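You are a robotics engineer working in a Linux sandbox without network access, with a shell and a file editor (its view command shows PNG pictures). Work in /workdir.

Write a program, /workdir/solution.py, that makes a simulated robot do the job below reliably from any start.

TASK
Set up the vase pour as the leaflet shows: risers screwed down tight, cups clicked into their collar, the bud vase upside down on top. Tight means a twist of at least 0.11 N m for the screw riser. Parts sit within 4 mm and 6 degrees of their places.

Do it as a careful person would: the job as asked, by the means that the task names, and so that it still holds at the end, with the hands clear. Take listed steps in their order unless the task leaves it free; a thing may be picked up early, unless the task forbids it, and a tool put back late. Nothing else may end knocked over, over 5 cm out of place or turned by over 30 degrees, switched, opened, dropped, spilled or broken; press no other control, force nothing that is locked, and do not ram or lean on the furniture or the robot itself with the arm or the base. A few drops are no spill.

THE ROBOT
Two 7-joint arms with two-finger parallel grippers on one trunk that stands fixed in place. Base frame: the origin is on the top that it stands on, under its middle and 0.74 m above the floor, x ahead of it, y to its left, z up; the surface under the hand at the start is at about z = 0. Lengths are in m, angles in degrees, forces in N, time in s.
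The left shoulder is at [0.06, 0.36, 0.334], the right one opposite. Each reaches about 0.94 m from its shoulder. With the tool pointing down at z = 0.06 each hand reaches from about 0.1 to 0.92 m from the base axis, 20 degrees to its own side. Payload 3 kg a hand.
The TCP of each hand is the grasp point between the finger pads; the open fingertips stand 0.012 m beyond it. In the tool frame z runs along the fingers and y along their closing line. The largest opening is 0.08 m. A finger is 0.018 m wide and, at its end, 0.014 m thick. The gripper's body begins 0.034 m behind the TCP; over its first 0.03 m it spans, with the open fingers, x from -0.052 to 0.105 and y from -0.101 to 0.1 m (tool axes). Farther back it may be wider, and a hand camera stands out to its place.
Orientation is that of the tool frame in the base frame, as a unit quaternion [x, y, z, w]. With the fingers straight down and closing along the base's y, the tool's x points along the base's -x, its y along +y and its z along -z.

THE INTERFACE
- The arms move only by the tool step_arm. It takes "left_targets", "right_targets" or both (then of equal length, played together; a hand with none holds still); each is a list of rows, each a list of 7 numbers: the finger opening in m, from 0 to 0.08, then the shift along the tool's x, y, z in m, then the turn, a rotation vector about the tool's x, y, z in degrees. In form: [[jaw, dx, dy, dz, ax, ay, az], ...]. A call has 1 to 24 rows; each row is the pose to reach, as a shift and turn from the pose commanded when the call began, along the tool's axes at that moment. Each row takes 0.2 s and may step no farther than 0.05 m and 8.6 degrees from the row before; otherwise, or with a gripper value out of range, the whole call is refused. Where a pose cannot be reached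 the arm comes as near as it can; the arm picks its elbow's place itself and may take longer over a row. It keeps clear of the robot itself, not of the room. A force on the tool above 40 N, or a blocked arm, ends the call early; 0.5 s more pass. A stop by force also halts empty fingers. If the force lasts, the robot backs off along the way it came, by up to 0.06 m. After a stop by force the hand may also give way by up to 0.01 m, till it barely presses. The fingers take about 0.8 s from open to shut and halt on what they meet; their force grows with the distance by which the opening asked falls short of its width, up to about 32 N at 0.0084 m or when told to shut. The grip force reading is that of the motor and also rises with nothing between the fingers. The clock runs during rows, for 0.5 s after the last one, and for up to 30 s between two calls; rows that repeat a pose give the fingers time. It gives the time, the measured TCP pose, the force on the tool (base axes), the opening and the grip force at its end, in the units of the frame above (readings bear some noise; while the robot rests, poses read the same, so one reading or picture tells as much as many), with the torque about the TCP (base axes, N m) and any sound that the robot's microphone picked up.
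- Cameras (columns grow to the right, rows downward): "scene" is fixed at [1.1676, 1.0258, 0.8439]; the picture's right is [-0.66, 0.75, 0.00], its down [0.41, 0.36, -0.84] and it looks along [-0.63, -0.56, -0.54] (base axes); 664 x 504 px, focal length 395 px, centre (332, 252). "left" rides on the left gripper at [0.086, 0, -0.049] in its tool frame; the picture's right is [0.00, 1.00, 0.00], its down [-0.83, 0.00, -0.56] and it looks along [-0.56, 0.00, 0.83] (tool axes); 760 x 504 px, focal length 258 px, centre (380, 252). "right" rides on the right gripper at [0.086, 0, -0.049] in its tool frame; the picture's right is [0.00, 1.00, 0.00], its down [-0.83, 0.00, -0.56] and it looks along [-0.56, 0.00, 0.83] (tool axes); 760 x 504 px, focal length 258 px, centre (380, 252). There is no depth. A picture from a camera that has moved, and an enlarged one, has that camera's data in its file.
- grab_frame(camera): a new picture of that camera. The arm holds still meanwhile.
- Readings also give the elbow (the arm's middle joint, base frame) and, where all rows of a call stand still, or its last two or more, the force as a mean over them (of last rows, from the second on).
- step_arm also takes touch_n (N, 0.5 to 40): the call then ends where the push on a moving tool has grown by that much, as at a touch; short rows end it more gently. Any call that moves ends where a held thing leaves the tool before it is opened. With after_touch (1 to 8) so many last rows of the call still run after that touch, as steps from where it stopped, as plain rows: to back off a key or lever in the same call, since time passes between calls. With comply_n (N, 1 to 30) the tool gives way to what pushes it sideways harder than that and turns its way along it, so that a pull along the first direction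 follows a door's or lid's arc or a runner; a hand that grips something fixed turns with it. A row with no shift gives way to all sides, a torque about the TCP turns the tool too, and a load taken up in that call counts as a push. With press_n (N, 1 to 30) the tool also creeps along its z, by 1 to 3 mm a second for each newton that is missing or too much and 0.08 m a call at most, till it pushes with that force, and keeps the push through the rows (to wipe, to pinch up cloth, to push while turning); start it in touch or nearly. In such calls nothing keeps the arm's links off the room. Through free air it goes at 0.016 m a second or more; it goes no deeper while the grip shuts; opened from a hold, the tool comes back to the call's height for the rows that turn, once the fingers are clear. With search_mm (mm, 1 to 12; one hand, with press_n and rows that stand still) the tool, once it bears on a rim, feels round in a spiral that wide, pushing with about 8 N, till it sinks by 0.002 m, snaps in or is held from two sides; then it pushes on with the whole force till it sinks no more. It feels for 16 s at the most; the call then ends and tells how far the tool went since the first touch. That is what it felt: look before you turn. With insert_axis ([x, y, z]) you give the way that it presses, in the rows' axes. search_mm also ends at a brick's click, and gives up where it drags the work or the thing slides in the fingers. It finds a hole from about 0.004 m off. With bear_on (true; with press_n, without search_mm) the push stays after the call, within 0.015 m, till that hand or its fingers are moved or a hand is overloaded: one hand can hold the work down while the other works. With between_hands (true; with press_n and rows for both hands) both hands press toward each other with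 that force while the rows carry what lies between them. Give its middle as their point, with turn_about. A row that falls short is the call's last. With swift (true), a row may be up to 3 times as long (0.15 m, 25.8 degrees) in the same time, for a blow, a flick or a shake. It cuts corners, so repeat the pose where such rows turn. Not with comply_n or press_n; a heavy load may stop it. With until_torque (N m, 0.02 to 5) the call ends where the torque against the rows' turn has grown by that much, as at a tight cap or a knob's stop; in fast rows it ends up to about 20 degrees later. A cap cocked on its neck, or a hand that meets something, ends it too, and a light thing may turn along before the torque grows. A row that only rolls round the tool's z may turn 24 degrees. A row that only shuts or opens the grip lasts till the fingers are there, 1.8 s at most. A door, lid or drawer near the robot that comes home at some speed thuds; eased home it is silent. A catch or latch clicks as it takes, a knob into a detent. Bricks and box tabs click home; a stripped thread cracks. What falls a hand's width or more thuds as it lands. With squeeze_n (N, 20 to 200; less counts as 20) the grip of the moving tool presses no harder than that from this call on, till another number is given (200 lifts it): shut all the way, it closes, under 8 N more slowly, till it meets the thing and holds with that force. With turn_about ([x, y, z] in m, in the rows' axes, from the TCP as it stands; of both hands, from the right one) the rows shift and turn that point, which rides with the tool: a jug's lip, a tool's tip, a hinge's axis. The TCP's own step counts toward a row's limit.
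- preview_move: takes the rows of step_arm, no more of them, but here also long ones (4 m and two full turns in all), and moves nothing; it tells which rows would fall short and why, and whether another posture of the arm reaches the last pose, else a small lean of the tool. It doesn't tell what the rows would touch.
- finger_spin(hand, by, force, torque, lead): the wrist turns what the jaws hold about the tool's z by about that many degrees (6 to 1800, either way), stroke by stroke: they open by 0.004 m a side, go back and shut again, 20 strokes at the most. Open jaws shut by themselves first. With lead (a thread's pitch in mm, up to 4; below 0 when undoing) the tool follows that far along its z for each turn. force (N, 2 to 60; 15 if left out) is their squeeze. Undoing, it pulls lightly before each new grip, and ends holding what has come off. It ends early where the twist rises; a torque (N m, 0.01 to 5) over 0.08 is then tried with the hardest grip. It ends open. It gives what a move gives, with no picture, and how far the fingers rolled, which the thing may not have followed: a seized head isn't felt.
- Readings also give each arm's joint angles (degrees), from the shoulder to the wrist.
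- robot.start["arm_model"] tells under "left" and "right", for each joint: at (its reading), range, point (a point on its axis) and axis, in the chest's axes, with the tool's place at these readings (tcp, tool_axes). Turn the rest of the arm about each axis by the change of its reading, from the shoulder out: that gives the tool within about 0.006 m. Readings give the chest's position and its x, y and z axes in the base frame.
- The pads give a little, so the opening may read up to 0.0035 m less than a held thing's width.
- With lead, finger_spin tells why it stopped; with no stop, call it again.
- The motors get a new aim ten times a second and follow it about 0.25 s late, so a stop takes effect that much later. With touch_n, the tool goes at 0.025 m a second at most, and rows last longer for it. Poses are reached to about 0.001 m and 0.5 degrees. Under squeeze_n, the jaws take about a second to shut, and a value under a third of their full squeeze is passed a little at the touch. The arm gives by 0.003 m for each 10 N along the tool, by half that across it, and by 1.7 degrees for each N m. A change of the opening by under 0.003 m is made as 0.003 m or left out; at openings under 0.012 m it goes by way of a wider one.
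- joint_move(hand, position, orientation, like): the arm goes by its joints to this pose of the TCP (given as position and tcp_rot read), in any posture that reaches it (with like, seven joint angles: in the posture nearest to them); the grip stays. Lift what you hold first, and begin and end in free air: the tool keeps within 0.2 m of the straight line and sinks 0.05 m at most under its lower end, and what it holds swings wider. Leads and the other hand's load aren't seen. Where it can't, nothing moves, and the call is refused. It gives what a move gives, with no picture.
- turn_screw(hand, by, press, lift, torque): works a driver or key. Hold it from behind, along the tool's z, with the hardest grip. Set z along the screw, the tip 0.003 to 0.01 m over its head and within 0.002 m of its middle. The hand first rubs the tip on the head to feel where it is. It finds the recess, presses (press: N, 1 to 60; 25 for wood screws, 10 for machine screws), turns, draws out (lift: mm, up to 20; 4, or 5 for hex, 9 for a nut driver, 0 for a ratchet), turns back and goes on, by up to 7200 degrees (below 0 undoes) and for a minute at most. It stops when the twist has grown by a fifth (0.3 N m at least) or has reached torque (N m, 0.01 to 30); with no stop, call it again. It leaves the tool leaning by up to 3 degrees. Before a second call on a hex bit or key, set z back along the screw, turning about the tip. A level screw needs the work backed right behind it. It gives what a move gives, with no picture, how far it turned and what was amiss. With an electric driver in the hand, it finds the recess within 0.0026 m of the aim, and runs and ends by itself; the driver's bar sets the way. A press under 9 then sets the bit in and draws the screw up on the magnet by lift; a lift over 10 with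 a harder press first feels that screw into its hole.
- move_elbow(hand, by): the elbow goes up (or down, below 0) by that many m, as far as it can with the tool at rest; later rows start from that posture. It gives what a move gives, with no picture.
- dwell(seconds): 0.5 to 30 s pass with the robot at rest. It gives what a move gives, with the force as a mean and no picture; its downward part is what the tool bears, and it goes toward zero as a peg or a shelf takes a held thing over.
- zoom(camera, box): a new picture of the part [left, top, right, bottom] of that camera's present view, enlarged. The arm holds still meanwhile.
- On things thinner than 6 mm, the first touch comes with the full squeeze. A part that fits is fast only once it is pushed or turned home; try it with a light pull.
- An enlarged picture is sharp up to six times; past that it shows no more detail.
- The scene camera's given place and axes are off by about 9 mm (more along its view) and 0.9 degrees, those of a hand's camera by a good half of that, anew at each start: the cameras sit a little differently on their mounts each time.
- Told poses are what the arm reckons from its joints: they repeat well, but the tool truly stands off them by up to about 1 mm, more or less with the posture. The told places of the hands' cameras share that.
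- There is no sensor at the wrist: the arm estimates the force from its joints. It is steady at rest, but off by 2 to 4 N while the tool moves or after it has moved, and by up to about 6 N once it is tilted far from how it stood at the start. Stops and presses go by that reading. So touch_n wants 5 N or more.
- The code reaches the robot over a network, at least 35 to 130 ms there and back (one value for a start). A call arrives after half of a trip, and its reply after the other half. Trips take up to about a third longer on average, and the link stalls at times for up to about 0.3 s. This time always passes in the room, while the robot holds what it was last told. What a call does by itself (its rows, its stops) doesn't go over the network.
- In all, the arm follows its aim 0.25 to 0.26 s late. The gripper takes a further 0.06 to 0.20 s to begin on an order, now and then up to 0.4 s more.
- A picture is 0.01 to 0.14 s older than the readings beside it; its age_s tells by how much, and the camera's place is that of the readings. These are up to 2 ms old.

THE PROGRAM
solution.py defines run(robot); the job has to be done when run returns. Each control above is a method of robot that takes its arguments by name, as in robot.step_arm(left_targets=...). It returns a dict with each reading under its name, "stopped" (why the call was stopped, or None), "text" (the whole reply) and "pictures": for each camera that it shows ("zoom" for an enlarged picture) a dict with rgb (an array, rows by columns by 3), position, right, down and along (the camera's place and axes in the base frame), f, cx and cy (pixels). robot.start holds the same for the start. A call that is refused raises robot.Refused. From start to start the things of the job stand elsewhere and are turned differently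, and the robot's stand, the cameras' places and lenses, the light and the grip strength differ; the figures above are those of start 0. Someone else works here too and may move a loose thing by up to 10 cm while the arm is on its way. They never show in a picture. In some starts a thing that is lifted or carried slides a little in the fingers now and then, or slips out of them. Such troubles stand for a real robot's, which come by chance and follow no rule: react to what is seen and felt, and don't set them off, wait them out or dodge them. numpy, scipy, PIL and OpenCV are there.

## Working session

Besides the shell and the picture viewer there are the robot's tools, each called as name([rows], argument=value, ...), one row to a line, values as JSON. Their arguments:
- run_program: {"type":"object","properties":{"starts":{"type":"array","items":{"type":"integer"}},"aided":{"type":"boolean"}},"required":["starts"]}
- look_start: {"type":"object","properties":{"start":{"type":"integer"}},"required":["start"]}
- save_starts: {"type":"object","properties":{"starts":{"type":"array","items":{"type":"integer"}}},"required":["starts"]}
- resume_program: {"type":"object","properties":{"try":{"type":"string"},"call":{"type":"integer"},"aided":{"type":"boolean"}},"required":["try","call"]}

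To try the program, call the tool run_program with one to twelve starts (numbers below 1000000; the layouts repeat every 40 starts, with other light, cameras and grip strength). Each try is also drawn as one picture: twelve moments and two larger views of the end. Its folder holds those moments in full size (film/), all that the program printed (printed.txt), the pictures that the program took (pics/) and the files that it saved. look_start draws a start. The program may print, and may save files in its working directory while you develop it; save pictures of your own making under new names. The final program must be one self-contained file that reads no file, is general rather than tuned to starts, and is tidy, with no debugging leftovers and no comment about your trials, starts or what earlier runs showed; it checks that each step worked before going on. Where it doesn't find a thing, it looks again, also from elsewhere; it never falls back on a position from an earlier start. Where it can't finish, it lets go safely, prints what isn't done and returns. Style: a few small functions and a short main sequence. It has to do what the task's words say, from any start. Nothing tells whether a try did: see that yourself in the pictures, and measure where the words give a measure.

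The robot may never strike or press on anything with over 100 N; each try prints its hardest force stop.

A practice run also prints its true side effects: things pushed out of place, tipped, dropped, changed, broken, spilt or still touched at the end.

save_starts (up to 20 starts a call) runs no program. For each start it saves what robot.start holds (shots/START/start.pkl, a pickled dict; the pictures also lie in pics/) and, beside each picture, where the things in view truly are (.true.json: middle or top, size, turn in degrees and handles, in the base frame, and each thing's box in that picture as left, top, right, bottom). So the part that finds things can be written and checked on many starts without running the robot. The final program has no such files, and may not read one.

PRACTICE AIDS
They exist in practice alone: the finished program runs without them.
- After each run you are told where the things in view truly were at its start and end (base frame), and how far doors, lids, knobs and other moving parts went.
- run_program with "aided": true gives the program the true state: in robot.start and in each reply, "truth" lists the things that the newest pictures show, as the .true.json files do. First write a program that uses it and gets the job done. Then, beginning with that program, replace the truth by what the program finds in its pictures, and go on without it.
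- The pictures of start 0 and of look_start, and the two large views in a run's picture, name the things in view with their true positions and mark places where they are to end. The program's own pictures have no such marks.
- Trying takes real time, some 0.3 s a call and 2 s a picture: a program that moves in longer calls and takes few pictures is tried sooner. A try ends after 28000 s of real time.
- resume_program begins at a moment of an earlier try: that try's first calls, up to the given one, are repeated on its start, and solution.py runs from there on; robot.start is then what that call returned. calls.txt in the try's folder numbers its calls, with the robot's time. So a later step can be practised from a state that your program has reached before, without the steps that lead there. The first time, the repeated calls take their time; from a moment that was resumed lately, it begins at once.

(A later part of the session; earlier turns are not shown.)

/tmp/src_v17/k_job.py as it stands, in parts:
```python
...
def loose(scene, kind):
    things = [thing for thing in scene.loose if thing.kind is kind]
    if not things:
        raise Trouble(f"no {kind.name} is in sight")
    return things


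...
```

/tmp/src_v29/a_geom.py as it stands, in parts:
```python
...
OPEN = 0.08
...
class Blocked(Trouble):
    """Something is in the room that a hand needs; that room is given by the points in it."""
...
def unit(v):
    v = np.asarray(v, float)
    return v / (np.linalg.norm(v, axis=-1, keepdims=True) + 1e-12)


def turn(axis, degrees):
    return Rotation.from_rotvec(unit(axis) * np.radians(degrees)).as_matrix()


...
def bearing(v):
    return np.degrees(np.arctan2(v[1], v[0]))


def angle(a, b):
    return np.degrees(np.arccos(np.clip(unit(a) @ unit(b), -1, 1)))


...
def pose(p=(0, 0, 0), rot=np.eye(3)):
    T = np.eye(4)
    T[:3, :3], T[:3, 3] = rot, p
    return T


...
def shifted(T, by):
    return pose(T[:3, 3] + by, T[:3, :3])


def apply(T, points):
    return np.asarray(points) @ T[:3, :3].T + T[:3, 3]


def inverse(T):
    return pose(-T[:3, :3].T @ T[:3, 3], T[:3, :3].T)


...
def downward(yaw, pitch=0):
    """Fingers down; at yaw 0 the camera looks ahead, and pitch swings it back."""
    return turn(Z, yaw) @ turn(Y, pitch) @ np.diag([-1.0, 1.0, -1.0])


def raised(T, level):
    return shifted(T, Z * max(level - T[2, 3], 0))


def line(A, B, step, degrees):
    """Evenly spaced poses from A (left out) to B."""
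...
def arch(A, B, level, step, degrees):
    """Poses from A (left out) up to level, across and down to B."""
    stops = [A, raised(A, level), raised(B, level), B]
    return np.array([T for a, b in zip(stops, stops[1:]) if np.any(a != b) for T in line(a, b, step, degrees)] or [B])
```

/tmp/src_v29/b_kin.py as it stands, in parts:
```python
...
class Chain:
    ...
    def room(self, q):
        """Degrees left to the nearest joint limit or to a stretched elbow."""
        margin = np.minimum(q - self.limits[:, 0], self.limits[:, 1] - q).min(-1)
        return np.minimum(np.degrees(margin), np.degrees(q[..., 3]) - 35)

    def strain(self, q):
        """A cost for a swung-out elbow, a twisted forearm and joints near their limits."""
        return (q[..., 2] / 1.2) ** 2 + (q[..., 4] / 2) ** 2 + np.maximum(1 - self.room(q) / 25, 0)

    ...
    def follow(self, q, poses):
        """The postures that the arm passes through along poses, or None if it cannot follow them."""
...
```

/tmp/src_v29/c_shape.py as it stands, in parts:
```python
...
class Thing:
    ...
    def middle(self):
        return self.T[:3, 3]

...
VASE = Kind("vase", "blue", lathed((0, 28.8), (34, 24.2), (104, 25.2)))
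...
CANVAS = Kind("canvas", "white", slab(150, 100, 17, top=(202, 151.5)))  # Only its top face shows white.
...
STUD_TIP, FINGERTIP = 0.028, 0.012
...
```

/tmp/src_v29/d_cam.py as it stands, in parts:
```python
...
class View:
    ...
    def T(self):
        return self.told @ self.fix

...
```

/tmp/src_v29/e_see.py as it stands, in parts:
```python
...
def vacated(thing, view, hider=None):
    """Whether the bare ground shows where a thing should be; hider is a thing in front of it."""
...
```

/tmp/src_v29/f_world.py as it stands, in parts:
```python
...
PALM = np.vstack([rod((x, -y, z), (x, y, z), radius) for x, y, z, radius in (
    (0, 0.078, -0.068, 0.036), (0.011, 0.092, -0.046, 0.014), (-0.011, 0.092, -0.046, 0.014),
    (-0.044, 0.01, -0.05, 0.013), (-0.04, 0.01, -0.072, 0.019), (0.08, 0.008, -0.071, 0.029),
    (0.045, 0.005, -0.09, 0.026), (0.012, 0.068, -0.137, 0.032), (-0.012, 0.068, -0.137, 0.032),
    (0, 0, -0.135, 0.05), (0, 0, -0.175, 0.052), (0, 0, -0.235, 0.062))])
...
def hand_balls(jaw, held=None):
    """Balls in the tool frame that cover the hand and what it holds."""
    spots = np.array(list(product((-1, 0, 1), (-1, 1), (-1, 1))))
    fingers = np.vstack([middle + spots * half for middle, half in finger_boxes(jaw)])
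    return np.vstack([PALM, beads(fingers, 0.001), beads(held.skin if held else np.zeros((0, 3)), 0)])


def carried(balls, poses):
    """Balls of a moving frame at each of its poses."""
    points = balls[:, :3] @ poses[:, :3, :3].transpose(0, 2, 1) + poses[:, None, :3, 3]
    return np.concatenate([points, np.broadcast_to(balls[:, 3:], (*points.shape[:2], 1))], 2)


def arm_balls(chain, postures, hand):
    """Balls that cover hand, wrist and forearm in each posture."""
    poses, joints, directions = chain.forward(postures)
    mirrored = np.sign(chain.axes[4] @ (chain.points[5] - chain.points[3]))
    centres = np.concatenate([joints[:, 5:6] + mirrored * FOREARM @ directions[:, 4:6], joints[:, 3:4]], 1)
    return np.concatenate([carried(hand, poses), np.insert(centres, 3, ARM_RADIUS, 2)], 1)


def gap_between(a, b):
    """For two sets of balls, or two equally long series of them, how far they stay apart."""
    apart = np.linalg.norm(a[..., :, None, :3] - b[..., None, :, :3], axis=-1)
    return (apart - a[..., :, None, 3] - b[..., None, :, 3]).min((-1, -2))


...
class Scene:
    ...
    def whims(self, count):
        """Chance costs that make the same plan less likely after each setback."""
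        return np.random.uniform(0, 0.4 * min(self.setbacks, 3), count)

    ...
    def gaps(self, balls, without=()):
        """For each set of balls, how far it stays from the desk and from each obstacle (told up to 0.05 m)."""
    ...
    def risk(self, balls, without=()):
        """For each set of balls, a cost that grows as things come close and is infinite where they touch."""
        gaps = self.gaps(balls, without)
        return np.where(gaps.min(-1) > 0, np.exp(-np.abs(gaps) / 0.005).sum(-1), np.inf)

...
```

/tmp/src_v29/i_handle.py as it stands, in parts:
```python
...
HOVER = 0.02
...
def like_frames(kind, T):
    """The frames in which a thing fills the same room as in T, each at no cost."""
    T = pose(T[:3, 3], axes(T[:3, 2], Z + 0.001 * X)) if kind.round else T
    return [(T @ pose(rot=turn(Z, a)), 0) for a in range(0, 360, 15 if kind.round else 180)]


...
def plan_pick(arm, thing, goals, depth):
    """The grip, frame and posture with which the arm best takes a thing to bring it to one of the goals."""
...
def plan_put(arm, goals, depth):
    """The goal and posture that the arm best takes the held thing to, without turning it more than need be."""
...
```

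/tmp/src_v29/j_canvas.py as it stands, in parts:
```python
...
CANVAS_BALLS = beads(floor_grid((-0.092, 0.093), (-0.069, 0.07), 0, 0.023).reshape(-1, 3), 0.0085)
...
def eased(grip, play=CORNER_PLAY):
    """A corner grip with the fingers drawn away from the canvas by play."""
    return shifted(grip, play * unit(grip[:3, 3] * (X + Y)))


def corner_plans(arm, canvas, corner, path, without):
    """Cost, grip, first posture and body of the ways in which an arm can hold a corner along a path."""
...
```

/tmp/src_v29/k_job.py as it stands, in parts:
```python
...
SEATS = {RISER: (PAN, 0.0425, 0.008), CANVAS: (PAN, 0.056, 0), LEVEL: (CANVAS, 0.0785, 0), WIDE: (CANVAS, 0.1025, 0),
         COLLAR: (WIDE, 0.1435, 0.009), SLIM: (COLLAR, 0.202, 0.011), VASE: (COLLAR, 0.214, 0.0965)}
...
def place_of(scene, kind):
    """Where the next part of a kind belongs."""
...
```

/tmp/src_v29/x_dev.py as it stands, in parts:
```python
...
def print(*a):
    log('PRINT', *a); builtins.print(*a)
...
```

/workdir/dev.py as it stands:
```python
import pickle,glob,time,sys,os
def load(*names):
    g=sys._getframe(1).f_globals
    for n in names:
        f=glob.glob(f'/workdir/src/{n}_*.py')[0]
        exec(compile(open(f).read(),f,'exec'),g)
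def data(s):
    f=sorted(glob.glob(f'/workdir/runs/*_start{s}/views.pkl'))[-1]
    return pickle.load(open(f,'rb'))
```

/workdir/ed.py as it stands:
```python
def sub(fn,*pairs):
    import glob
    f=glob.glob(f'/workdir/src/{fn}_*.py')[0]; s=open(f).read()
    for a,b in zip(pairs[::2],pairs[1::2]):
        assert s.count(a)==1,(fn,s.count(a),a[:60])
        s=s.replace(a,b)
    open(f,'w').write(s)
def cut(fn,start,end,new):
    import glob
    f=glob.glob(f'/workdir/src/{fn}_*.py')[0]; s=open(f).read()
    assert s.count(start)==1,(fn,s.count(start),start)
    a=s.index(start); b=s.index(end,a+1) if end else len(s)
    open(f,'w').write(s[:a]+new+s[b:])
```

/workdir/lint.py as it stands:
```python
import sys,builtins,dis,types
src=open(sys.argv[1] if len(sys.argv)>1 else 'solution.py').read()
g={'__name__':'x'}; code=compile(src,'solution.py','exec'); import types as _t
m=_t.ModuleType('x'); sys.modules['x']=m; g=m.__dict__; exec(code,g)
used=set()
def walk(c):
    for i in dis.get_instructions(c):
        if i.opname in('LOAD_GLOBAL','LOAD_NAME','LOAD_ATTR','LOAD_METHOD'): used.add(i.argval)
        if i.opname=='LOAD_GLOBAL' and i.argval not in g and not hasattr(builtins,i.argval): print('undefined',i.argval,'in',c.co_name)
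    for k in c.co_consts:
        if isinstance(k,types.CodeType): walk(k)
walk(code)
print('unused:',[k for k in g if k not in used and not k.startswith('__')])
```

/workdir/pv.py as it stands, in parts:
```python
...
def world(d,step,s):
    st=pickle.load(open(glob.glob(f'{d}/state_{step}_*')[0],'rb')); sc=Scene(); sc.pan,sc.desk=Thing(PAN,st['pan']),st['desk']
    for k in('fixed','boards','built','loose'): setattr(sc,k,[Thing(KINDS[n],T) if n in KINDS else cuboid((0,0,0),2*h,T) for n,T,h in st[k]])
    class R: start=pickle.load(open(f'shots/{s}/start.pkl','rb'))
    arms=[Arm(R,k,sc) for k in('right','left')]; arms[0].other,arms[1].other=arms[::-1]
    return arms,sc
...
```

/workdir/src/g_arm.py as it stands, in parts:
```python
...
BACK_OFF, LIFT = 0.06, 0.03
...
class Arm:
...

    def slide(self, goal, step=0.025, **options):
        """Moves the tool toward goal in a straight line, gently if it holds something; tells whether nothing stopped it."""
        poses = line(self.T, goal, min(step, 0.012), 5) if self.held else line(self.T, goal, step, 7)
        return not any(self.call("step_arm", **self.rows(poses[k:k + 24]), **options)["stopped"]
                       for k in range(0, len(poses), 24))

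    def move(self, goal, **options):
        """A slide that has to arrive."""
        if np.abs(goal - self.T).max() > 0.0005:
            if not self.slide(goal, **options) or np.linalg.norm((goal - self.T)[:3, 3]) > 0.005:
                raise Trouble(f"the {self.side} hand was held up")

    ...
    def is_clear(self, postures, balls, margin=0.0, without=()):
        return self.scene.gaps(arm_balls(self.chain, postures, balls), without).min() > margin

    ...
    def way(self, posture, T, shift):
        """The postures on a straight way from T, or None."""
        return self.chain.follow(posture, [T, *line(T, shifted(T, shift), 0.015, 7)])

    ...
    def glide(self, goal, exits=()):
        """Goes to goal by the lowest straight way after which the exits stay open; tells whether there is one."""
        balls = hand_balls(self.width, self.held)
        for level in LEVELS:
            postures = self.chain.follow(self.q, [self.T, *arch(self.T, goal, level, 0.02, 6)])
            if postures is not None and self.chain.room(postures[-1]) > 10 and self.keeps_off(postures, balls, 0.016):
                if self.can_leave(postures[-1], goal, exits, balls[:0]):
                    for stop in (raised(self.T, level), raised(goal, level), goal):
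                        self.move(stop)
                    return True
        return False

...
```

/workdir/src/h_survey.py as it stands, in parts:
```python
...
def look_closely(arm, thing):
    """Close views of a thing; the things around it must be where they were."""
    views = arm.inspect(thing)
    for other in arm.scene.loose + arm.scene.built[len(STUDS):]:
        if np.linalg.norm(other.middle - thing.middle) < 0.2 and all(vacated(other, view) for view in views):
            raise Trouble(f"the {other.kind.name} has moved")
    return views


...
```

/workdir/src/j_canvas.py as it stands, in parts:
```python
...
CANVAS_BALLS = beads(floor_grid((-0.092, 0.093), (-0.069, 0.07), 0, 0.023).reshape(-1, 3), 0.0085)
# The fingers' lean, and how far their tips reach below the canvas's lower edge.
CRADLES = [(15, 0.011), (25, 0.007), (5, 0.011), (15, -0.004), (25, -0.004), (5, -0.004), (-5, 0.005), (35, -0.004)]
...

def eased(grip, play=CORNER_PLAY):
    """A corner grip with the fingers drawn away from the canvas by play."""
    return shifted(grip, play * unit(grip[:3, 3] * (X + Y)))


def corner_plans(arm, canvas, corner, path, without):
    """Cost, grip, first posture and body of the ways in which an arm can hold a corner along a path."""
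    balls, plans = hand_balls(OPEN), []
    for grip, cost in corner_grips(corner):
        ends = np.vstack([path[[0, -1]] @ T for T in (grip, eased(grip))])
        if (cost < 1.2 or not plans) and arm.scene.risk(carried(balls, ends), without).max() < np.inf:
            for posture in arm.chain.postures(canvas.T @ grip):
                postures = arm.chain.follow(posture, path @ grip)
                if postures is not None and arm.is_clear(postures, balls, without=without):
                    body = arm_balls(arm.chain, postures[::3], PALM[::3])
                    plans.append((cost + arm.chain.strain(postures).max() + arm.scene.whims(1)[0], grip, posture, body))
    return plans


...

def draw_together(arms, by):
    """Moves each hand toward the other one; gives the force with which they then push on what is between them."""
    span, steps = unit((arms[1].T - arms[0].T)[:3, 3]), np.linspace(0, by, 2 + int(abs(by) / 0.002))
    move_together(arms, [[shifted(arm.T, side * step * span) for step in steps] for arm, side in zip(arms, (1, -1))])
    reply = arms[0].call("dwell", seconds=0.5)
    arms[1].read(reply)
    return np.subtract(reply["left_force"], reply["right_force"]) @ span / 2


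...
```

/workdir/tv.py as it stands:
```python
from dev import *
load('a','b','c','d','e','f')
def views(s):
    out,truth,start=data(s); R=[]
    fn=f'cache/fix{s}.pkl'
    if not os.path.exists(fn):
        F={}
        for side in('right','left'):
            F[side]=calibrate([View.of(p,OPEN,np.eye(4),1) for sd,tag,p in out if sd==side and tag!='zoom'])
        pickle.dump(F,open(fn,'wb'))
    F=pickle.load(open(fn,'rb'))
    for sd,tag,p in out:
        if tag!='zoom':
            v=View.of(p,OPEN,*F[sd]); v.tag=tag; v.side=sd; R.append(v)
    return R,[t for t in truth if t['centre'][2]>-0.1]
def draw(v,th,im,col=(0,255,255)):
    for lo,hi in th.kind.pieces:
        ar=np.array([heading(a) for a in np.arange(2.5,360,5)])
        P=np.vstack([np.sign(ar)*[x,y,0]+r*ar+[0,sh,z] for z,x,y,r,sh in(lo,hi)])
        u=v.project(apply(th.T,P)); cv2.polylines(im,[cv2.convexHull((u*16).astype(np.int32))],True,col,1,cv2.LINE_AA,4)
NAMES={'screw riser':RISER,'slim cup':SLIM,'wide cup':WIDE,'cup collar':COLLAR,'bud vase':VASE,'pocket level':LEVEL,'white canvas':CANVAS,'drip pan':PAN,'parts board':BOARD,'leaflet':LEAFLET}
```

```bash
cd /workdir && grep -h " carry " runs/028_*/log.txt runs/029_*/log.txt | cut -c1-140; cat ed.py; cat pv.py; cat mall.sh; cat build.py
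```

```text
224|1007 carry 0.115 turn 102 [('[438.9 267.0 51.3]', 5, -0.09), ('[554.7 420.9 34.8]', 15, -0.26)]
272|1113 carry 0.115 turn 74 [('[529.4 231.2 36.7]', 5, -0.09), ('[636.9 391.0 37.2]', 25, -0.42)]
290|1131 PRINT Setback: no room to carry the canvas
321|1201 carry 0.09 turn -8 [('[541.3 232.0 35.2]', 15, -0.26), ('[641.4 396.5 37.3]', 25, -0.42)]
226|1032 carry 0.09 turn 87 [('[583.3 172.1 34.4]', 15, -0.26), ('[689.6 331.1 34.4]', 15, -0.26)]
336|1166 carry 0.09 turn 75 [('[603.2 146.0 36.2]', 5, -0.09), ('[699.7 311.2 34.6]', 15, -0.26)]
339|1216 PRINT Setback: no room to carry the canvas
370|1281 carry 0.09 turn 2 [('[531.0 225.1 35.4]', 15, -0.26), ('[641.7 382.6 37.5]', 25, -0.42)]
306|1160 PRINT Setback: no room to carry the canvas
337|1220 carry 0.09 turn 10 [('[581.8 267.6 34.9]', 25, -0.42), ('[698.5 420.7 32.8]', 15, 0.26)]
284|1117 carry 0.09 turn -1 [('[582.4 170.6 36.3]', 25, -0.42), ('[474.1 329.8 34.2]', 15, -0.26)]
254|1076 carry 0.09 turn 90 [('[578.0 272.4 34.4]', 15, -0.26), ('[687.1 429.4 34.4]', 15, -0.26)]
228|1034 carry 0.09 turn 71 [('[533.1 230.0 35.3]', 15, -0.26), ('[637.1 390.4 35.3]', 15, -0.26)]
277|1120 PRINT Setback: no room to carry the canvas
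309|1188 carry 0.09 turn 64 [('[581.6 270.6 35.6]', 15, -0.26), ('[688.5 430.8 37.7]', 25, -0.42)]
283|1166 PRINT Setback: no room to carry the canvas
318|1244 carry 0.09 turn 80 [('[583.1 273.9 33.6]', 15, -0.26), ('[687.2 435.9 35.6]', 25, -0.42)]
254|1077 carry 0.09 turn 116 [('[525.3 226.9 34.0]', 15, -0.26), ('[638.1 381.4 34.0]', 15, -0.26)]
285|1133 PRINT Setback: no room to carry the canvas
314|1194 carry 0.09 turn -1 [('[570.1 276.5 35.1]', 15, -0.26), ('[682.2 433.0 37.2]', 25, -0.42)]
261|1084 PRINT Setback: no room to carry the canvas
293|1148 carry 0.09 turn -2 [('[587.7 302.6 37.3]', 25, -0.42), ('[688.5 466.7 35.2]', 15, -0.26)]
292|1099 carry 0.115 turn 71 [('[606.0 175.5 36.3]', 5, -0.09), ('[685.9 350.7 36.8]', 25, -0.42)]
268|1086 PRINT Setback: no room to carry the canvas
300|1147 carry 0.09 turn 62 [('[579.3 271.8 34.8]', 15, -0.26), ('[686.2 431.9 36.9]', 25, -0.42)]
298|1128 carry 0.115 turn 102 [('[578.3 255.6 48.1]', 15, -0.26), ('[715.4 396.2 35.7]', 25, -0.42)]
362|1238 PRINT Setback: no room to carry the canvas
392|1298 PRINT Setback: no room to carry the canvas
419|1351 PRINT Setback: no room to carry the canvas
449|1408 PRINT Setback: no room to carry the canvas
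474|1461 PRINT Setback: no room to carry the canvas
303|1143 carry 0.09 turn -1 [('[496.6 178.0 51.4]', 5, 0.09), ('[607.5 337.1 37.0]', 25, -0.42)]
363|1214 PRINT Setback: no room to carry the canvas
395|1280 carry 0.09 turn -8 [('[541.5 231.0 33.5]', 15, -0.26), ('[641.3 395.6 35.6]', 25, -0.42)]
237|1058 PRINT Setback: no room to carry the canvas
289|1144 carry 0.09 turn 99 [('[525.5 220.0 36.8]', 25, -0.42), ('[634.0 379.1 34.7]', 15, -0.26)]
326|1156 carry 0.09 turn -2 [('[591.4 162.6 33.8]', 15, -0.26), ('[701.5 320.5 35.9]', 25, 0.42)]
400|1307 carry 0.09 turn 76 [('[602.9 147.1 36.7]', 5, -0.09), ('[699.5 312.3 35.2]', 15, -0.26)]
239|1030 carry 0.09 turn 1 [('[583.9 170.4 36.7]', 25, -0.42), ('[475.1 329.3 34.6]', 15, -0.26)]
def sub(fn,*pairs):
    import glob
    f=glob.glob(f'/workdir/src/{fn}_*.py')[0]; s=open(f).read()
    for a,b in zip(pairs[::2],pairs[1::2]):
        assert s.count(a)==1,(fn,s.count(a),a[:60])
        s=s.replace(a,b)
    open(f,'w').write(s)
def cut(fn,start,end,new):
    import glob
    f=glob.glob(f'/workdir/src/{fn}_*.py')[0]; s=open(f).read()
    assert s.count(start)==1,(fn,s.count(start),start)
    a=s.index(start); b=s.index(end,a+1) if end else len(s)
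    open(f,'w').write(s[:a]+new+s[b:])
# helpers: views from a run's saved pictures
from dev import *
load('a','b','c','d','e','f','g','h','i','j','k')
import json
from PIL import Image
exec('def draw'+open('tv.py').read().split('def draw')[1])
KINDS={k.name:k for k in(RISER,SLIM,WIDE,COLLAR,VASE,LEVEL,CANVAS,PAN,BOARD,LEAFLET)}
def state(d): return pickle.load(open(sorted(glob.glob(d+'/state_*'),key=lambda f:int(f.split('call')[-1][:-4]))[0],'rb'))
def pics(d): return sorted((f for f in glob.glob(d+'/pics/*_*.png') if 'scene' not in f and '/000_' not in f),key=lambda f:int(f.split('/')[-1].split('_')[0]))
def view(f,st,jaw=0.08):
    j=json.load(open(f[:-4]+'.json')); j=j.get('camera',j) if isinstance(j.get('camera'),dict) else j
    j['rgb']=np.array(Image.open(f).convert('RGB')); return View.of(j,jaw,*st['cam'][1 if 'left' in f else 0])
def world(d,step,s):
    st=pickle.load(open(glob.glob(f'{d}/state_{step}_*')[0],'rb')); sc=Scene(); sc.pan,sc.desk=Thing(PAN,st['pan']),st['desk']
    for k in('fixed','boards','built','loose'): setattr(sc,k,[Thing(KINDS[n],T) if n in KINDS else cuboid((0,0,0),2*h,T) for n,T,h in st[k]])
    class R: start=pickle.load(open(f'shots/{s}/start.pkl','rb'))
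    arms=[Arm(R,k,sc) for k in('right','left')]; arms[0].other,arms[1].other=arms[::-1]
    return arms,sc
import re
def grabs(d):
    """DEV call number -> picture file"""
    log=open(d+'/log.txt').read(); refused=[int(m) for m in re.findall(r'^(\d+)\|\d+ +REFUSED',log,re.M)]
    calls=[int(l.split()[0]) for l in open(d+'/calls.txt') if 'grab_frame' in l]
    if not any('refused' in l for l in open(d+'/calls.txt')):
        out=[]
        for c in calls:
            for r in refused: c+= c>=r
            out.append(c)
        calls=out
    return dict(zip(calls,pics(d)))
def refits(pat,name=None):
    """close looks: (label, kind, estimate middle, truth middle, true tilt, true yaw, views)"""
    R=[]
    for d in sorted(glob.glob('runs/'+pat)):
        g=grabs(d); st=state(d); cs=sorted(g)
        for m in re.finditer(r'^(\d+)\|\d+ refit (.*?) \[(.*?)\] tilt (\S+) yaw (\S+) \| err \[(.*?)\] tilt (\S+) yaw (\S+) sup (\S+)',open(d+'/log.txt').read(),re.M):
            if name and m[2]!=name: continue
            n=int(m[1]); est=np.array(m[3].split(),float)/1000; tr=est-np.array(m[6].split(),float)/1000
            cc=[c for c in cs if c<=n][-2:]
            R.append(dict(label=f'{d[5:]}:{n}',kind=KINDS[m[2]],est=est,tilt=float(m[4]),yaw=float(m[5]),truth=tr,ttilt=float(m[7]),tyaw=float(m[8]),sup=float(m[9]),views=[view(g[c],st) for c in cc]))
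    return R
(python3 mock.py 0 2 4 6 8 10 12 14 16 $1 > o1.txt 2>&1 &  python3 mock.py 1 3 5 7 9 11 13 15 $1 > o2.txt 2>&1; wait); cat o1.txt o2.txt | uniq -c | cut -c5-200
# usage: build.py final | build.py [last [statefile]] [extra=..]
import sys,glob,base64,subprocess
src=''.join(open(f).read() for f in sorted(glob.glob('/workdir/src/[a-w]_*.py')))
a=[x for x in sys.argv[1:] if '=' not in x]; o=dict(x.split('=') for x in sys.argv[1:] if '=' in x)
if a[:1]!=['final']:
    last=int(a[0]) if a else 99
    state=base64.b64encode(open(a[1],'rb').read()).decode() if len(a)>1 else ''
    src+=open('/workdir/src/x_dev.py').read()+f"LAST, STATE = {last}, {state!r}\n"
    if 'extra' in o: src+=open(o['extra']).read()
open('/workdir/solution.py','w').write(src)
subprocess.run('cd /tmp; python3 /workdir/lint.py /workdir/solution.py',shell=True)
```

```bash
cd /workdir && cp -r src /tmp/src_v29b && python3 - <<'EOF'
from ed import *
cut('j','# The fingers\' lean','def eased','''# Ways to hold the corners, the safest first: the leans of the fingers, and how far their tips reach below the lower edge.
CRADLES = [((10, 15, 5), 0.011), ((15, 10, 20, 5, 25), 0.008), ((15, 5, 25, 35), -0.004)]


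def corner_grips(corner, leans, below):
    """Tool poses in the canvas's frame with the open fingers astride a corner, each with its cost."""
    edge = CANVAS.half * (corner - Z) - unit(corner) * OPEN / 2
    return [(pose(edge, downward(bearing(corner), lean)) @ pose((-0.009, 0, below - FINGERTIP), turn(Z, spin)), rank)
            for rank, lean in enumerate(leans) for spin in (0, 180)]


''')
cut('j','def corner_plans','def draw_together','''def corner_plans(arm, canvas, grips, path, without):
    """Cost, grip, first posture and body of the ways in which an arm can keep one of the grips along a path."""
    balls, plans = hand_balls(OPEN), []
    for grip, cost in grips:
        ends = np.vstack([path[[0, -1]] @ T for T in (grip, eased(grip))])
        if arm.scene.risk(carried(balls, ends), without).max() < np.inf:
            for posture in arm.chain.postures(canvas.T @ grip):
                postures = arm.chain.follow(posture, path @ grip)
                if postures is not None and arm.is_clear(postures, balls, without=without):
                    body = arm_balls(arm.chain, postures[::3], PALM[::3])
                    plans.append((cost + arm.chain.strain(postures).max() + arm.scene.whims(1)[0], grip, posture, body))
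    return plans


def best_carry(arms, canvas, place, cradle, without):
    """The goal, the carrying height and each arm's plan that keep the arms farthest from trouble, or None."""
    for height in (0.09, 0.115, 0.145):
        options = []
        for (goal, _), (a, b) in product(like_frames(CANVAS, place), product((-1, 1), repeat=2)):
            corner, path = a * X + b * Y, np.array([canvas.T, *arch(canvas.T, goal, height, 0.02, 5)])
            if (canvas.T[:3, :3] @ corner)[1] < 0 and arms[0].scene.gaps(carried(CANVAS_BALLS, path[3:-2]), without).min() > 0.008:
                for right, left in product(*(corner_plans(arm, canvas, corner_grips(side * corner, *cradle), path, without)
                                             for arm, side in zip(arms, (1, -1)))):
                    gap = gap_between(right[3], left[3]).min()
                    if gap > 0.01:
                        options.append((right[0] + left[0] + 0.04 / gap, goal, height, (right, left)))
        if options:
            return min(options, key=lambda option: option[0])[1:]


def plan_carry(arms, canvas, place):
    """The goal, the carrying height, and each arm's grip and posture; clearing the way goes before a less safe hold."""
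    scene = arms[0].scene
    for rank, cradle in enumerate(CRADLES):
        if best := best_carry(arms, canvas, place, cradle, [canvas]):
            return *best[:2], [plan[1:3] for plan in best[2]]
        if scene.setbacks < 3 + 2 * rank and (best := best_carry(arms, canvas, place, cradle, scene.loose)):
            raise Blocked("no room to carry the canvas", [plan[3][..., :3] for plan in best[2]])
    raise Blocked("no way to carry the canvas", canvas.middle)


''')
EOF
cat > t48.py <<'EOF'
# plan_carry on saved states
from pv import *
import os,time
for d in sys.argv[1:]:
    s=int(d.split('start')[1])%40
    arms,sc=world('runs/'+d,4,s if os.path.exists(f'shots/{s}') else 0)
    cv=[t for t in sc.loose if t.kind is CANVAS][0]; place=place_of(sc,CANVAS)
    out=[]; t=time.time()
    for cr in CRADLES:
        r=[best_carry(arms,cv,place,cr,w) for w in ([cv],sc.loose)]
        out.append(' / '.join('--' if b is None else 'h%.0f g%.0f %s'%(b[1]*1000,1000*gap_between(b[2][0][3],b[2][1][3]).min(),[round(angle(p[1][:3,2],-Z)) for p in b[2]]) for b in r))
        if r[1]: break
    print(d,' || '.join(out),'%.0fs'%(time.time()-t),flush=True)
EOF
(python3 t48.py $(cd runs; ls -d 028_start*) > o1.txt 2>&1 & python3 t48.py $(cd runs; ls -d 029_start*) > o2.txt 2>&1; wait); cat o1.txt o2.txt
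```

```text
028_start1 -- / h90 g84 [10, 10] 15s
028_start10 h115 g38 [5, 10] / h90 g27 [10, 10] 11s
028_start12 -- / h90 g29 [10, 10] 13s
028_start14 h90 g33 [10, 10] / h90 g33 [10, 10] 8s
028_start16 h90 g45 [5, 10] / h90 g30 [10, 10] 8s
028_start17 -- / h90 g26 [10, 10] 14s
028_start18 -- / h90 g37 [15, 10] 12s
028_start19 h90 g33 [10, 10] / h90 g33 [10, 10] 11s
028_start2 h90 g39 [15, 10] / h90 g39 [15, 10] 7s
028_start5 h90 g28 [10, 10] / h90 g28 [10, 10] 9s
028_start7 -- / h90 g41 [15, 10] 12s
028_start9 -- / h90 g41 [15, 10] 11s
029_start40 h90 g29 [15, 10] / h90 g29 [15, 10] 10s
029_start43 -- / h90 g38 [15, 10] 13s
029_start44 -- / -- || -- / h90 g58 [20, 15] 38s
029_start46 h115 g46 [10, 10] / h90 g46 [10, 10] 11s
029_start47 -- / h90 g40 [15, 10] 12s
029_start48 h115 g24 [5, 15] / h90 g33 [15, 10] 10s
029_start51 -- / h90 g44 [10, 10] 15s
029_start52 -- / h90 g30 [10, 10] 13s
029_start53 -- / h90 g23 [10, 10] 13s
029_start55 h90 g33 [10, 10] / h90 g33 [10, 10] 8s
029_start56 h90 g24 [5, 10] / h90 g29 [10, 10] 8s
029_start59 h90 g33 [10, 10] / h90 g33 [10, 10] 14s
```

```bash
cd /workdir && grep -h -B6 -A2 "refused" runs/028_start12/log.txt runs/029_start53/log.txt | cut -c1-420
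```

```text
244|899    step_arm {'touch_n': 8} r [532.4 -206.3 28.6] w50.7 F[-0.4, 3.7, 0.8]  
245|900    step_arm {'squeeze_n': 200} r [532.4 -206.3 28.6] w35.2 F[-0.4, 3.7, 0.8]  
247|902    step_arm  r [532.3 -206.5 58.7] w35.2 F[-0.5, 1.3, -0.8]  
248|902 hold riser d 0.0 [0.0 0.0 0.0] rot 0 TRUE slide [-0.2 0.1 -0.1] off [0.2 -0.4 1.7] tilt 90
249|906    step_arm  r [532.6 -206.8 159.8] w35.2 F[1.2, 1.6, 1.0]  
250|908    joint_move  r [531.1 96.8 144.1] w35.2 F[2.2, 1.4, 1.3]  
250|908   refused joint_move it found no way there; nothing moved {'hand': 'right', 'position': [0.5190511275444303, 0.08460798584092433, 0.15991290724633417], 'like': [52.472462078889684, 27.31782699356955, 1.2834618625169134, 114.75107377012476, 97.04606195353712, -5.745092422158933, -90.57492393488965], 'orientation': [-0.3623835747625498, 0.8748128242798769, 0.12306835113402248, 0.2970435122451488]}
251|910    joint_move  r [543.3 132.7 163.2] w34.8 F[0.9, 1.6, 0.8]  
252|911    joint_move  r [518.9 84.5 159.6] w34.8 F[2.1, 1.5, 3.0]  
--
701|1772    step_arm {'touch_n': 8} l [329.4 309.6 60.3] w73.6 F[-0.4, 0.0, 0.7]  
702|1774    step_arm {'squeeze_n': 20} l [329.4 309.8 60.3] w52.2 F[-0.2, 0.1, 1.1]  
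704|1775    step_arm  l [329.6 309.5 90.7] w52.2 F[-0.2, -1.1, -0.7]  
705|1775 hold vase d 0.0 [0.0 0.0 0.0] rot 0 TRUE slide [-0.5 -0.7 -0.5] off [-0.2 -0.3 0.6] tilt 0
706|1783    step_arm  l [330.8 309.4 329.9] w50.3 F[-0.1, 0.9, -1.2]  
707|1789    step_arm  l [443.7 163.4 330.2] w50.3 F[-0.2, -0.9, -0.5] ['left hand out of reach, approached as far as the arm can: row 19 (row 19: joint 7 at its end (1 is at the shoulder); short by 0.008 m and 4.0 degrees)'] 
707|1789   refused step_arm row 1 steps farther than a row can; nothing moved 
707|1789 PRINT Setback: step_arm was refused: row 1 steps farther than a row can; nothing moved
707|1789 === STEP 10 vase cpu 144
708|1794    joint_move  l [460.8 347.4 314.6] w50.3 F[0.6, -1.0, 0.6]  
--
532|1521    step_arm {'touch_n': 8} l [308.5 315.1 60.2] w72.9 F[1.0, -2.5, -3.4]  
533|1524    step_arm {'squeeze_n': 20} l [308.4 314.9 60.1] w50.7 F[0.5, -2.5, -3.2]  
535|1525    step_arm  l [308.6 314.9 90.1] w50.7 F[0.0, -1.4, -4.5]  
536|1525 hold vase d 0.0 [0.0 0.0 0.0] rot 0 TRUE slide [-0.0 0.2 -0.0] off [0.2 -0.4 -1.1] tilt 0
537|1532    step_arm  l [309.4 314.6 330.4] w50.7 F[-0.6, 0.0, -5.4]  
538|1536    step_arm  l [421.5 184.9 327.9] w50.7 F[0.4, -1.7, -5.6] ['left hand out of reach, approached as far as the arm can: row 18 (row 18: joint 7 at its end (1 is at the shoulder); short by 0.011 m and 5.0 degrees)'] 
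538|1536   refused step_arm row 1 steps farther than a row can; nothing moved 
538|1536 PRINT Setback: step_arm was refused: row 1 steps farther than a row can; nothing moved
538|1536 === STEP 10 vase cpu 101
539|1539    joint_move  l [412.2 102.4 444.7] w49.1 F[0.7, -0.7, -3.8]  
```

```bash
cd /workdir && cat > t49.py <<'EOF'
from pv import *
for d,s in (('029_start53',13),('028_start12',12)):
    arms,sc=world('runs/'+d,9,s); arm=arms[1]
    v=[t for t in sc.loose if t.kind is VASE][0]; place=place_of(sc,VASE); goals=like_frames(VASE,place); depth=SEATS[VASE][2]
    print(np.degrees(arm.chain.limits).round().tolist())
    grip,frame,q=plan_pick(arm,v,goals,depth)
    T=frame@grip; q=arm.way(q,T,LIFT*Z)[-1]; arm.q,arm.T=q,shifted(T,LIFT*Z); arm.held=Thing(VASE,inverse(grip)); sc.loose.remove(v); arm.width=0.051
    goal,post=plan_put(arm,goals,depth); G=shifted(goal@grip,Z*(depth+HOVER))
    P=arm.chain.follow(arm.q,[arm.T,*arch(arm.T,G,0.33,0.02,6)])
    print(d,T[:3,3].round(3),None if P is None else len(P))
    if P is not None:
        for p in P[::3]: print(np.degrees(p).round(), arm.chain.room(p).round())
EOF
python3 t49.py; grep -n "def arch" -A12 src/a_geom.py; grep -n "def line" -A10 src/a_geom.py; sed -n 535,540p runs/029_start53/calls.txt | cut -c1-200
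```

```text
[[-164.0, 164.0], [-99.0, 99.0], [-164.0, 164.0], [6.0, 174.0], [-164.0, 164.0], [-33.0, 179.0], [-209.0, 119.0]]
029_start53 [0.308 0.315 0.062] None
[[-164.0, 164.0], [-99.0, 99.0], [-164.0, 164.0], [6.0, 174.0], [-164.0, 164.0], [-33.0, 179.0], [-209.0, 119.0]]
028_start12 [0.325 0.297 0.063] None
117:def arch(A, B, level, step, degrees):
118-    """Poses from A (left out) up to level, across and down to B."""
119-    stops = [A, raised(A, level), raised(B, level), B]
120-    return np.array([T for a, b in zip(stops, stops[1:]) if np.any(a != b) for T in line(a, b, step, degrees)] or [B])
108:def line(A, B, step, degrees):
109-    """Evenly spaced poses from A (left out) to B."""
110-    shift = B[:3, 3] - A[:3, 3]
111-    spin = Rotation.from_matrix(A[:3, :3].T @ B[:3, :3]).as_rotvec()
112-    n = max(1, int(np.ceil(max(np.linalg.norm(shift) / step, np.degrees(np.linalg.norm(spin)) / degrees))))
113-    return [pose(A[:3, 3] + shift * t, A[:3, :3] @ Rotation.from_rotvec(spin * t).as_matrix())
114-            for t in np.arange(1, n + 1) / n]
115-
116-
117-def arch(A, B, level, step, degrees):
118-    """Poses from A (left out) up to level, across and down to B."""
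535 1524.8 s step_arm
536 1524.8 s grab_frame
537 1531.5 s step_arm
538 1536.4 s step_arm
539 1538.8 s joint_move
540 1540.8 s joint_move
```

```bash
cd /workdir && cat > t49.py <<'EOF'
from pv import *
for d,s,n in (('029_start53',13,536),('028_start12',12,705)):
    arms,sc=world('runs/'+d,9,s); arm=arms[1]
    h=pickle.load(open(f'runs/{d}/held_{n}.pkl','rb'))
    v=[t for t in sc.loose if t.kind is VASE][0]; place=place_of(sc,VASE); goals=like_frames(VASE,place); depth=SEATS[VASE][2]
    arm.T=h['tool']; arm.held=Thing(VASE,h['held']); sc.loose.remove(v); arm.width=0.051; grip=inverse(h['held'])
    for q in arm.chain.postures(arm.T)[:2]:
        arm.q=q
        goal,post=plan_put(arm,goals,depth); G=shifted(goal@grip,Z*(depth+HOVER))
        P=arm.chain.follow(arm.q,[arm.T,*arch(arm.T,G,0.33,0.02,6)])
        print(d,np.degrees(q).round(),None if P is None else len(P))
        if P is not None:
            for p in P[::3]: print(np.degrees(p).round(), arm.chain.room(p).round())
EOF
python3 t49.py
```

```text
029_start53 [-31.  24.   0. 156.  59.  83.   0.] 44
[-31.  24.   0. 156.  59.  83.   0.] 18.0
[-31.  10.  -1. 161.  57.  87.   8.] 13.0
[-32.  -4.  -2. 164.  56.  93.  16.] 10.0
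[-33. -17.  -3. 165.  55. 100.  26.] 9.0
[-34. -28.  -3. 165.  56. 107.  36.] 9.0
[-29. -27.  -2. 166.  64. 104.  19.] 8.0
[-24. -23.   0. 165.  73. 101.   1.] 9.0
[-19. -18.   3. 163.  80. 100. -18.] 11.0
[-16. -13.   5. 159.  86. 100. -38.] 15.0
[-13.  -7.   7. 154.  90. 100. -56.] 20.0
[-11.  -1.  10. 148.  92. 100. -75.] 26.0
[ -9.   5.  12. 142.  93. 100. -92.] 32.0
[  -7.   11.   13.  135.   92.   98. -108.] 39.0
[  -5.   15.   14.  127.   91.   96. -124.] 47.0
[  -2.   20.   15.  120.   89.   94. -139.] 54.0
029_start53 [-54.  26.  20. 156.  54.  75.   4.] 44
[-54.  26.  20. 156.  54.  75.   4.] 18.0
[-55.  11.  22. 161.  55.  84.  10.] 13.0
[-56.  -4.  23. 164.  57.  95.  16.] 10.0
[-56. -18.  21. 165.  58. 106.  23.] 9.0
[-56. -29.  18. 164.  59. 115.  31.] 10.0
[-51. -28.  20. 165.  68. 112.  15.] 9.0
[-47. -25.  22. 164.  76. 110.  -1.] 10.0
[-43. -20.  26. 162.  83. 107. -19.] 12.0
[-40. -14.  29. 159.  88. 105. -38.] 15.0
[-38.  -8.  32. 154.  91. 103. -56.] 20.0
[-36.  -1.  35. 148.  92. 100. -75.] 26.0
[-34.   6.  37. 142.  91.  97. -92.] 32.0
[ -31.   13.   38.  135.   89.   94. -108.] 39.0
[ -27.   19.   39.  127.   87.   90. -124.] 47.0
[ -24.   24.   39.  120.   83.   86. -138.] 54.0
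028_start12 [-24.  27.   0. 147.  51.  86.   5.] 44
[-24.  27.   0. 147.  51.  86.   5.] 27.0
[-24.  15.  -1. 151.  50.  92.  10.] 23.0
[-25.   4.  -1. 153.  49.  98.  17.] 21.0
[-25.  -7.  -2. 154.  49. 104.  24.] 20.0
[-26. -16.  -2. 153.  50. 111.  32.] 21.0
[-22. -14.  -1. 153.  57. 108.  15.] 21.0
[-19. -11.   1. 152.  64. 107.  -2.] 22.0
[-16.  -7.   2. 150.  70. 106. -19.] 24.0
[-13.  -2.   5. 146.  75. 106. -37.] 28.0
[-11.   4.   7. 142.  78. 106. -55.] 32.0
[ -9.   9.   9. 136.  80. 106. -72.] 38.0
[ -7.  14.  11. 129.  81. 106. -88.] 45.0
[  -5.   20.   13.  122.   81.  105. -104.] 52.0
[  -3.   25.   15.  114.   80.  104. -119.] 60.0
[  -1.   29.   16.  106.   78.  102. -133.] 68.0
028_start12 [-46.  29.  20. 148.  44.  79.  10.] 44
[-46.  29.  20. 148.  44.  79.  10.] 26.0
[-48.  16.  22. 151.  46.  87.  14.] 23.0
[-49.   4.  23. 154.  48.  96.  18.] 20.0
[-50.  -7.  22. 154.  50. 106.  23.] 20.0
[-50. -16.  21. 153.  52. 116.  28.] 21.0
[-46. -15.  22. 153.  59. 113.  13.] 21.0
[-43. -12.  24. 152.  66. 111.  -3.] 22.0
[-40.  -7.  26. 150.  71. 109. -20.] 24.0
[-37.  -2.  29. 146.  75. 107. -37.] 28.0
[-35.   4.  31. 142.  78. 105. -54.] 32.0
[-32.  11.  34. 136.  78. 103. -71.] 38.0
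[-30.  17.  35. 129.  78. 100. -87.] 45.0
[ -27.   23.   37.  122.   76.   98. -102.] 52.0
[ -23.   29.   38.  114.   73.   95. -117.] 60.0
[ -20.   34.   38.  106.   70.   93. -131.] 65.0
```

```bash
cd /workdir && python3 - <<'EOF'
from ed import *
sub('g','''    def slide(self, goal, step=0.025, **options):
        """Moves the tool toward goal in a straight line, gently if it holds something; tells whether nothing stopped it."""
        poses = line(self.T, goal, min(step, 0.012), 5) if self.held else line(self.T, goal, step, 7)
''','''    def slide(self, goal, step=0.025, start=None, **options):
        """Moves the tool toward goal in a straight line, gently if it holds something; tells whether nothing stopped it."""
        start = self.T if start is None else start
        poses = line(start, goal, min(step, 0.012), 5) if self.held else line(start, goal, step, 7)
''','''                    for stop in (raised(self.T, level), raised(goal, level), goal):
                        self.move(stop)
''','''                    stops = self.T, raised(self.T, level), raised(goal, level), goal
                    for start, stop in zip(stops, stops[1:]):
                        self.move(stop, start=start)  # From the planned start, so that a half turn goes the checked way round.
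''')
sub('h','''        if np.linalg.norm(other.middle - thing.middle) < 0.2 and all(vacated(other, view) for view in views):
''','''        hider = thing if thing.middle[2] > other.middle[2] else None
        if np.linalg.norm(other.middle - thing.middle) < 0.2 and all(vacated(other, view, hider) for view in views):
''')
EOF
cat > t50.py <<'EOF'
from pv import *
import time
arms,sc=world('runs/029_start48','s_call353'[:1] and 's',8) if 0 else (None,None)
import glob as g
_g=g.glob
glob.glob=lambda p:_g(p.replace('state_X_*','state_s_call353.pkl'))
arms,sc=world('runs/029_start48','X',8)
cv=[t for t in sc.loose if t.kind is CANVAS][0]; place=place_of(sc,CANVAS)
print(cv.T.round(3), CANVAS.half, [(t.kind.name,t.middle.round(3)) for t in sc.loose+sc.built], sc.pan.T.round(3))
print(apply(cv.T,np.array([[a,b,-1] for a in(-1,1) for b in (-1,1)])*CANVAS.half).round(3))
for cr in CRADLES:
    print([best_carry(arms,cv,place,cr,w) is not None for w in ([cv],sc.loose)])
for (a,b) in product((-1,1),repeat=2):
    for cr in CRADLES:
        gr=corner_grips(a*X+b*Y,*cr)
        print(a,b,cr,[round(1000*sc.gaps(carried(hand_balls(OPEN),np.array([cv.T@T,cv.T@eased(T)])),[cv]).min()) for T,_ in gr])
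EOF
python3 t50.py; grep -A8 "^353|1224 survey" runs/029_start48/log.txt | cut -c1-150
```

```text
[[-0.973 -0.227  0.032  0.591]
 [ 0.222 -0.902  0.371  0.147]
 [-0.055  0.369  0.928  0.041]
 [ 0.     0.     0.     1.   ]] [0.101   0.07575 0.0085 ] [('wide cup', array([0.478, 0.262, 0.047])), ('vase', array([0.372, 0.364, 0.053])), ('slim cup', array([ 0.548, -0.308,  0.025])), ('collar', array([ 0.496, -0.249,  0.021])), ('level', array([ 0.663, -0.19 ,  0.026])), ('canvas', array([0.591, 0.147, 0.041])), ('riser', array([0.506, 0.016, 0.035])), ('riser', array([0.504, 0.092, 0.035])), ('riser', array([0.634, 0.019, 0.035])), ('riser', array([0.632, 0.095, 0.035]))] [[ 1.    -0.025  0.     0.569]
 [ 0.025  1.     0.     0.056]
 [ 0.     0.     1.     0.01 ]
 [ 0.     0.     0.     1.   ]]
[[ 0.706  0.189  0.011]
 [ 0.672  0.053  0.067]
 [ 0.51   0.234 -0.   ]
 [ 0.475  0.098  0.056]]
[False, False]
[False, False]
[False, False]
-1 -1 ((10, 15, 5), 0.011) [-38, -38, -37, -37, -35, -35]
-1 -1 ((15, 10, 20, 5, 25), 0.008) [-38, -38, -36, -36, -37, -37, -33, -33, -41, -41]
-1 -1 ((15, 5, 25, 35), -0.004) [-29, -29, -22, -22, -36, -36, -41, -41]
-1 1 ((10, 15, 5), 0.011) [10, 10, 9, 9, 11, 11]
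-1 1 ((15, 10, 20, 5, 25), 0.008) [12, 12, 13, 13, 10, 10, 14, 14, 9, 9]
-1 1 ((15, 5, 25, 35), -0.004) [22, 22, 23, 23, 19, 19, 17, 17]
1 -1 ((10, 15, 5), 0.011) [-34, -34, -36, -36, -32, -31]
1 -1 ((15, 10, 20, 5, 25), 0.008) [-37, -37, -32, -31, -42, -42, -31, -29, -47, -47]
1 -1 ((15, 5, 25, 35), -0.004) [-37, -37, -28, -28, -45, -45, -52, -52]
1 1 ((10, 15, 5), 0.011) [-1, -1, -1, -1, -1, -1]
1 1 ((15, 10, 20, 5, 25), 0.008) [1, 1, 2, 2, 0, 0, 2, 2, -1, -1]
1 1 ((15, 5, 25, 35), -0.004) [13, 13, 11, 11, 10, 10, 7, 7]
353|1224 survey 
     pan [568.7 55.6 10.0] tilt 0.0 yaw 1.4 | err [-0.3 0.6 -0.0] tilt 0 yaw 2.0 
     wide cup [478.1 262.4 47.1] tilt 0.0 yaw -41.5 | err [0.1 1.4 0.1] tilt 0 yaw -99.0 
     vase [371.7 363.6 52.7] tilt 180.0 yaw -86.8 | err [-0.3 1.6 0.7] tilt 0 yaw 1.0 
     slim cup [548.1 -308.3 25.1] tilt 88.6 yaw -7.4 | err [0.1 0.7 -0.9] tilt 89 yaw 82.0 
     collar [496.3 -248.6 20.8] tilt 0.0 yaw -9.7 | err [0.3 0.4 -1.2] tilt 0 yaw -99.0 
     level [663.3 -189.9 26.2] tilt 0.0 yaw 166.4 | err [-0.7 0.1 3.2] tilt 0 yaw 166.0 
     canvas [591.0 146.5 41.1] tilt 21.9 yaw 167.1 | err [0.0 0.5 -0.9] tilt 22 yaw 167.0
354|1229    joint_move  r [678.6 -80.6 263.5] w79.8 F[-0.4, -1.7, -1.4]  
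```

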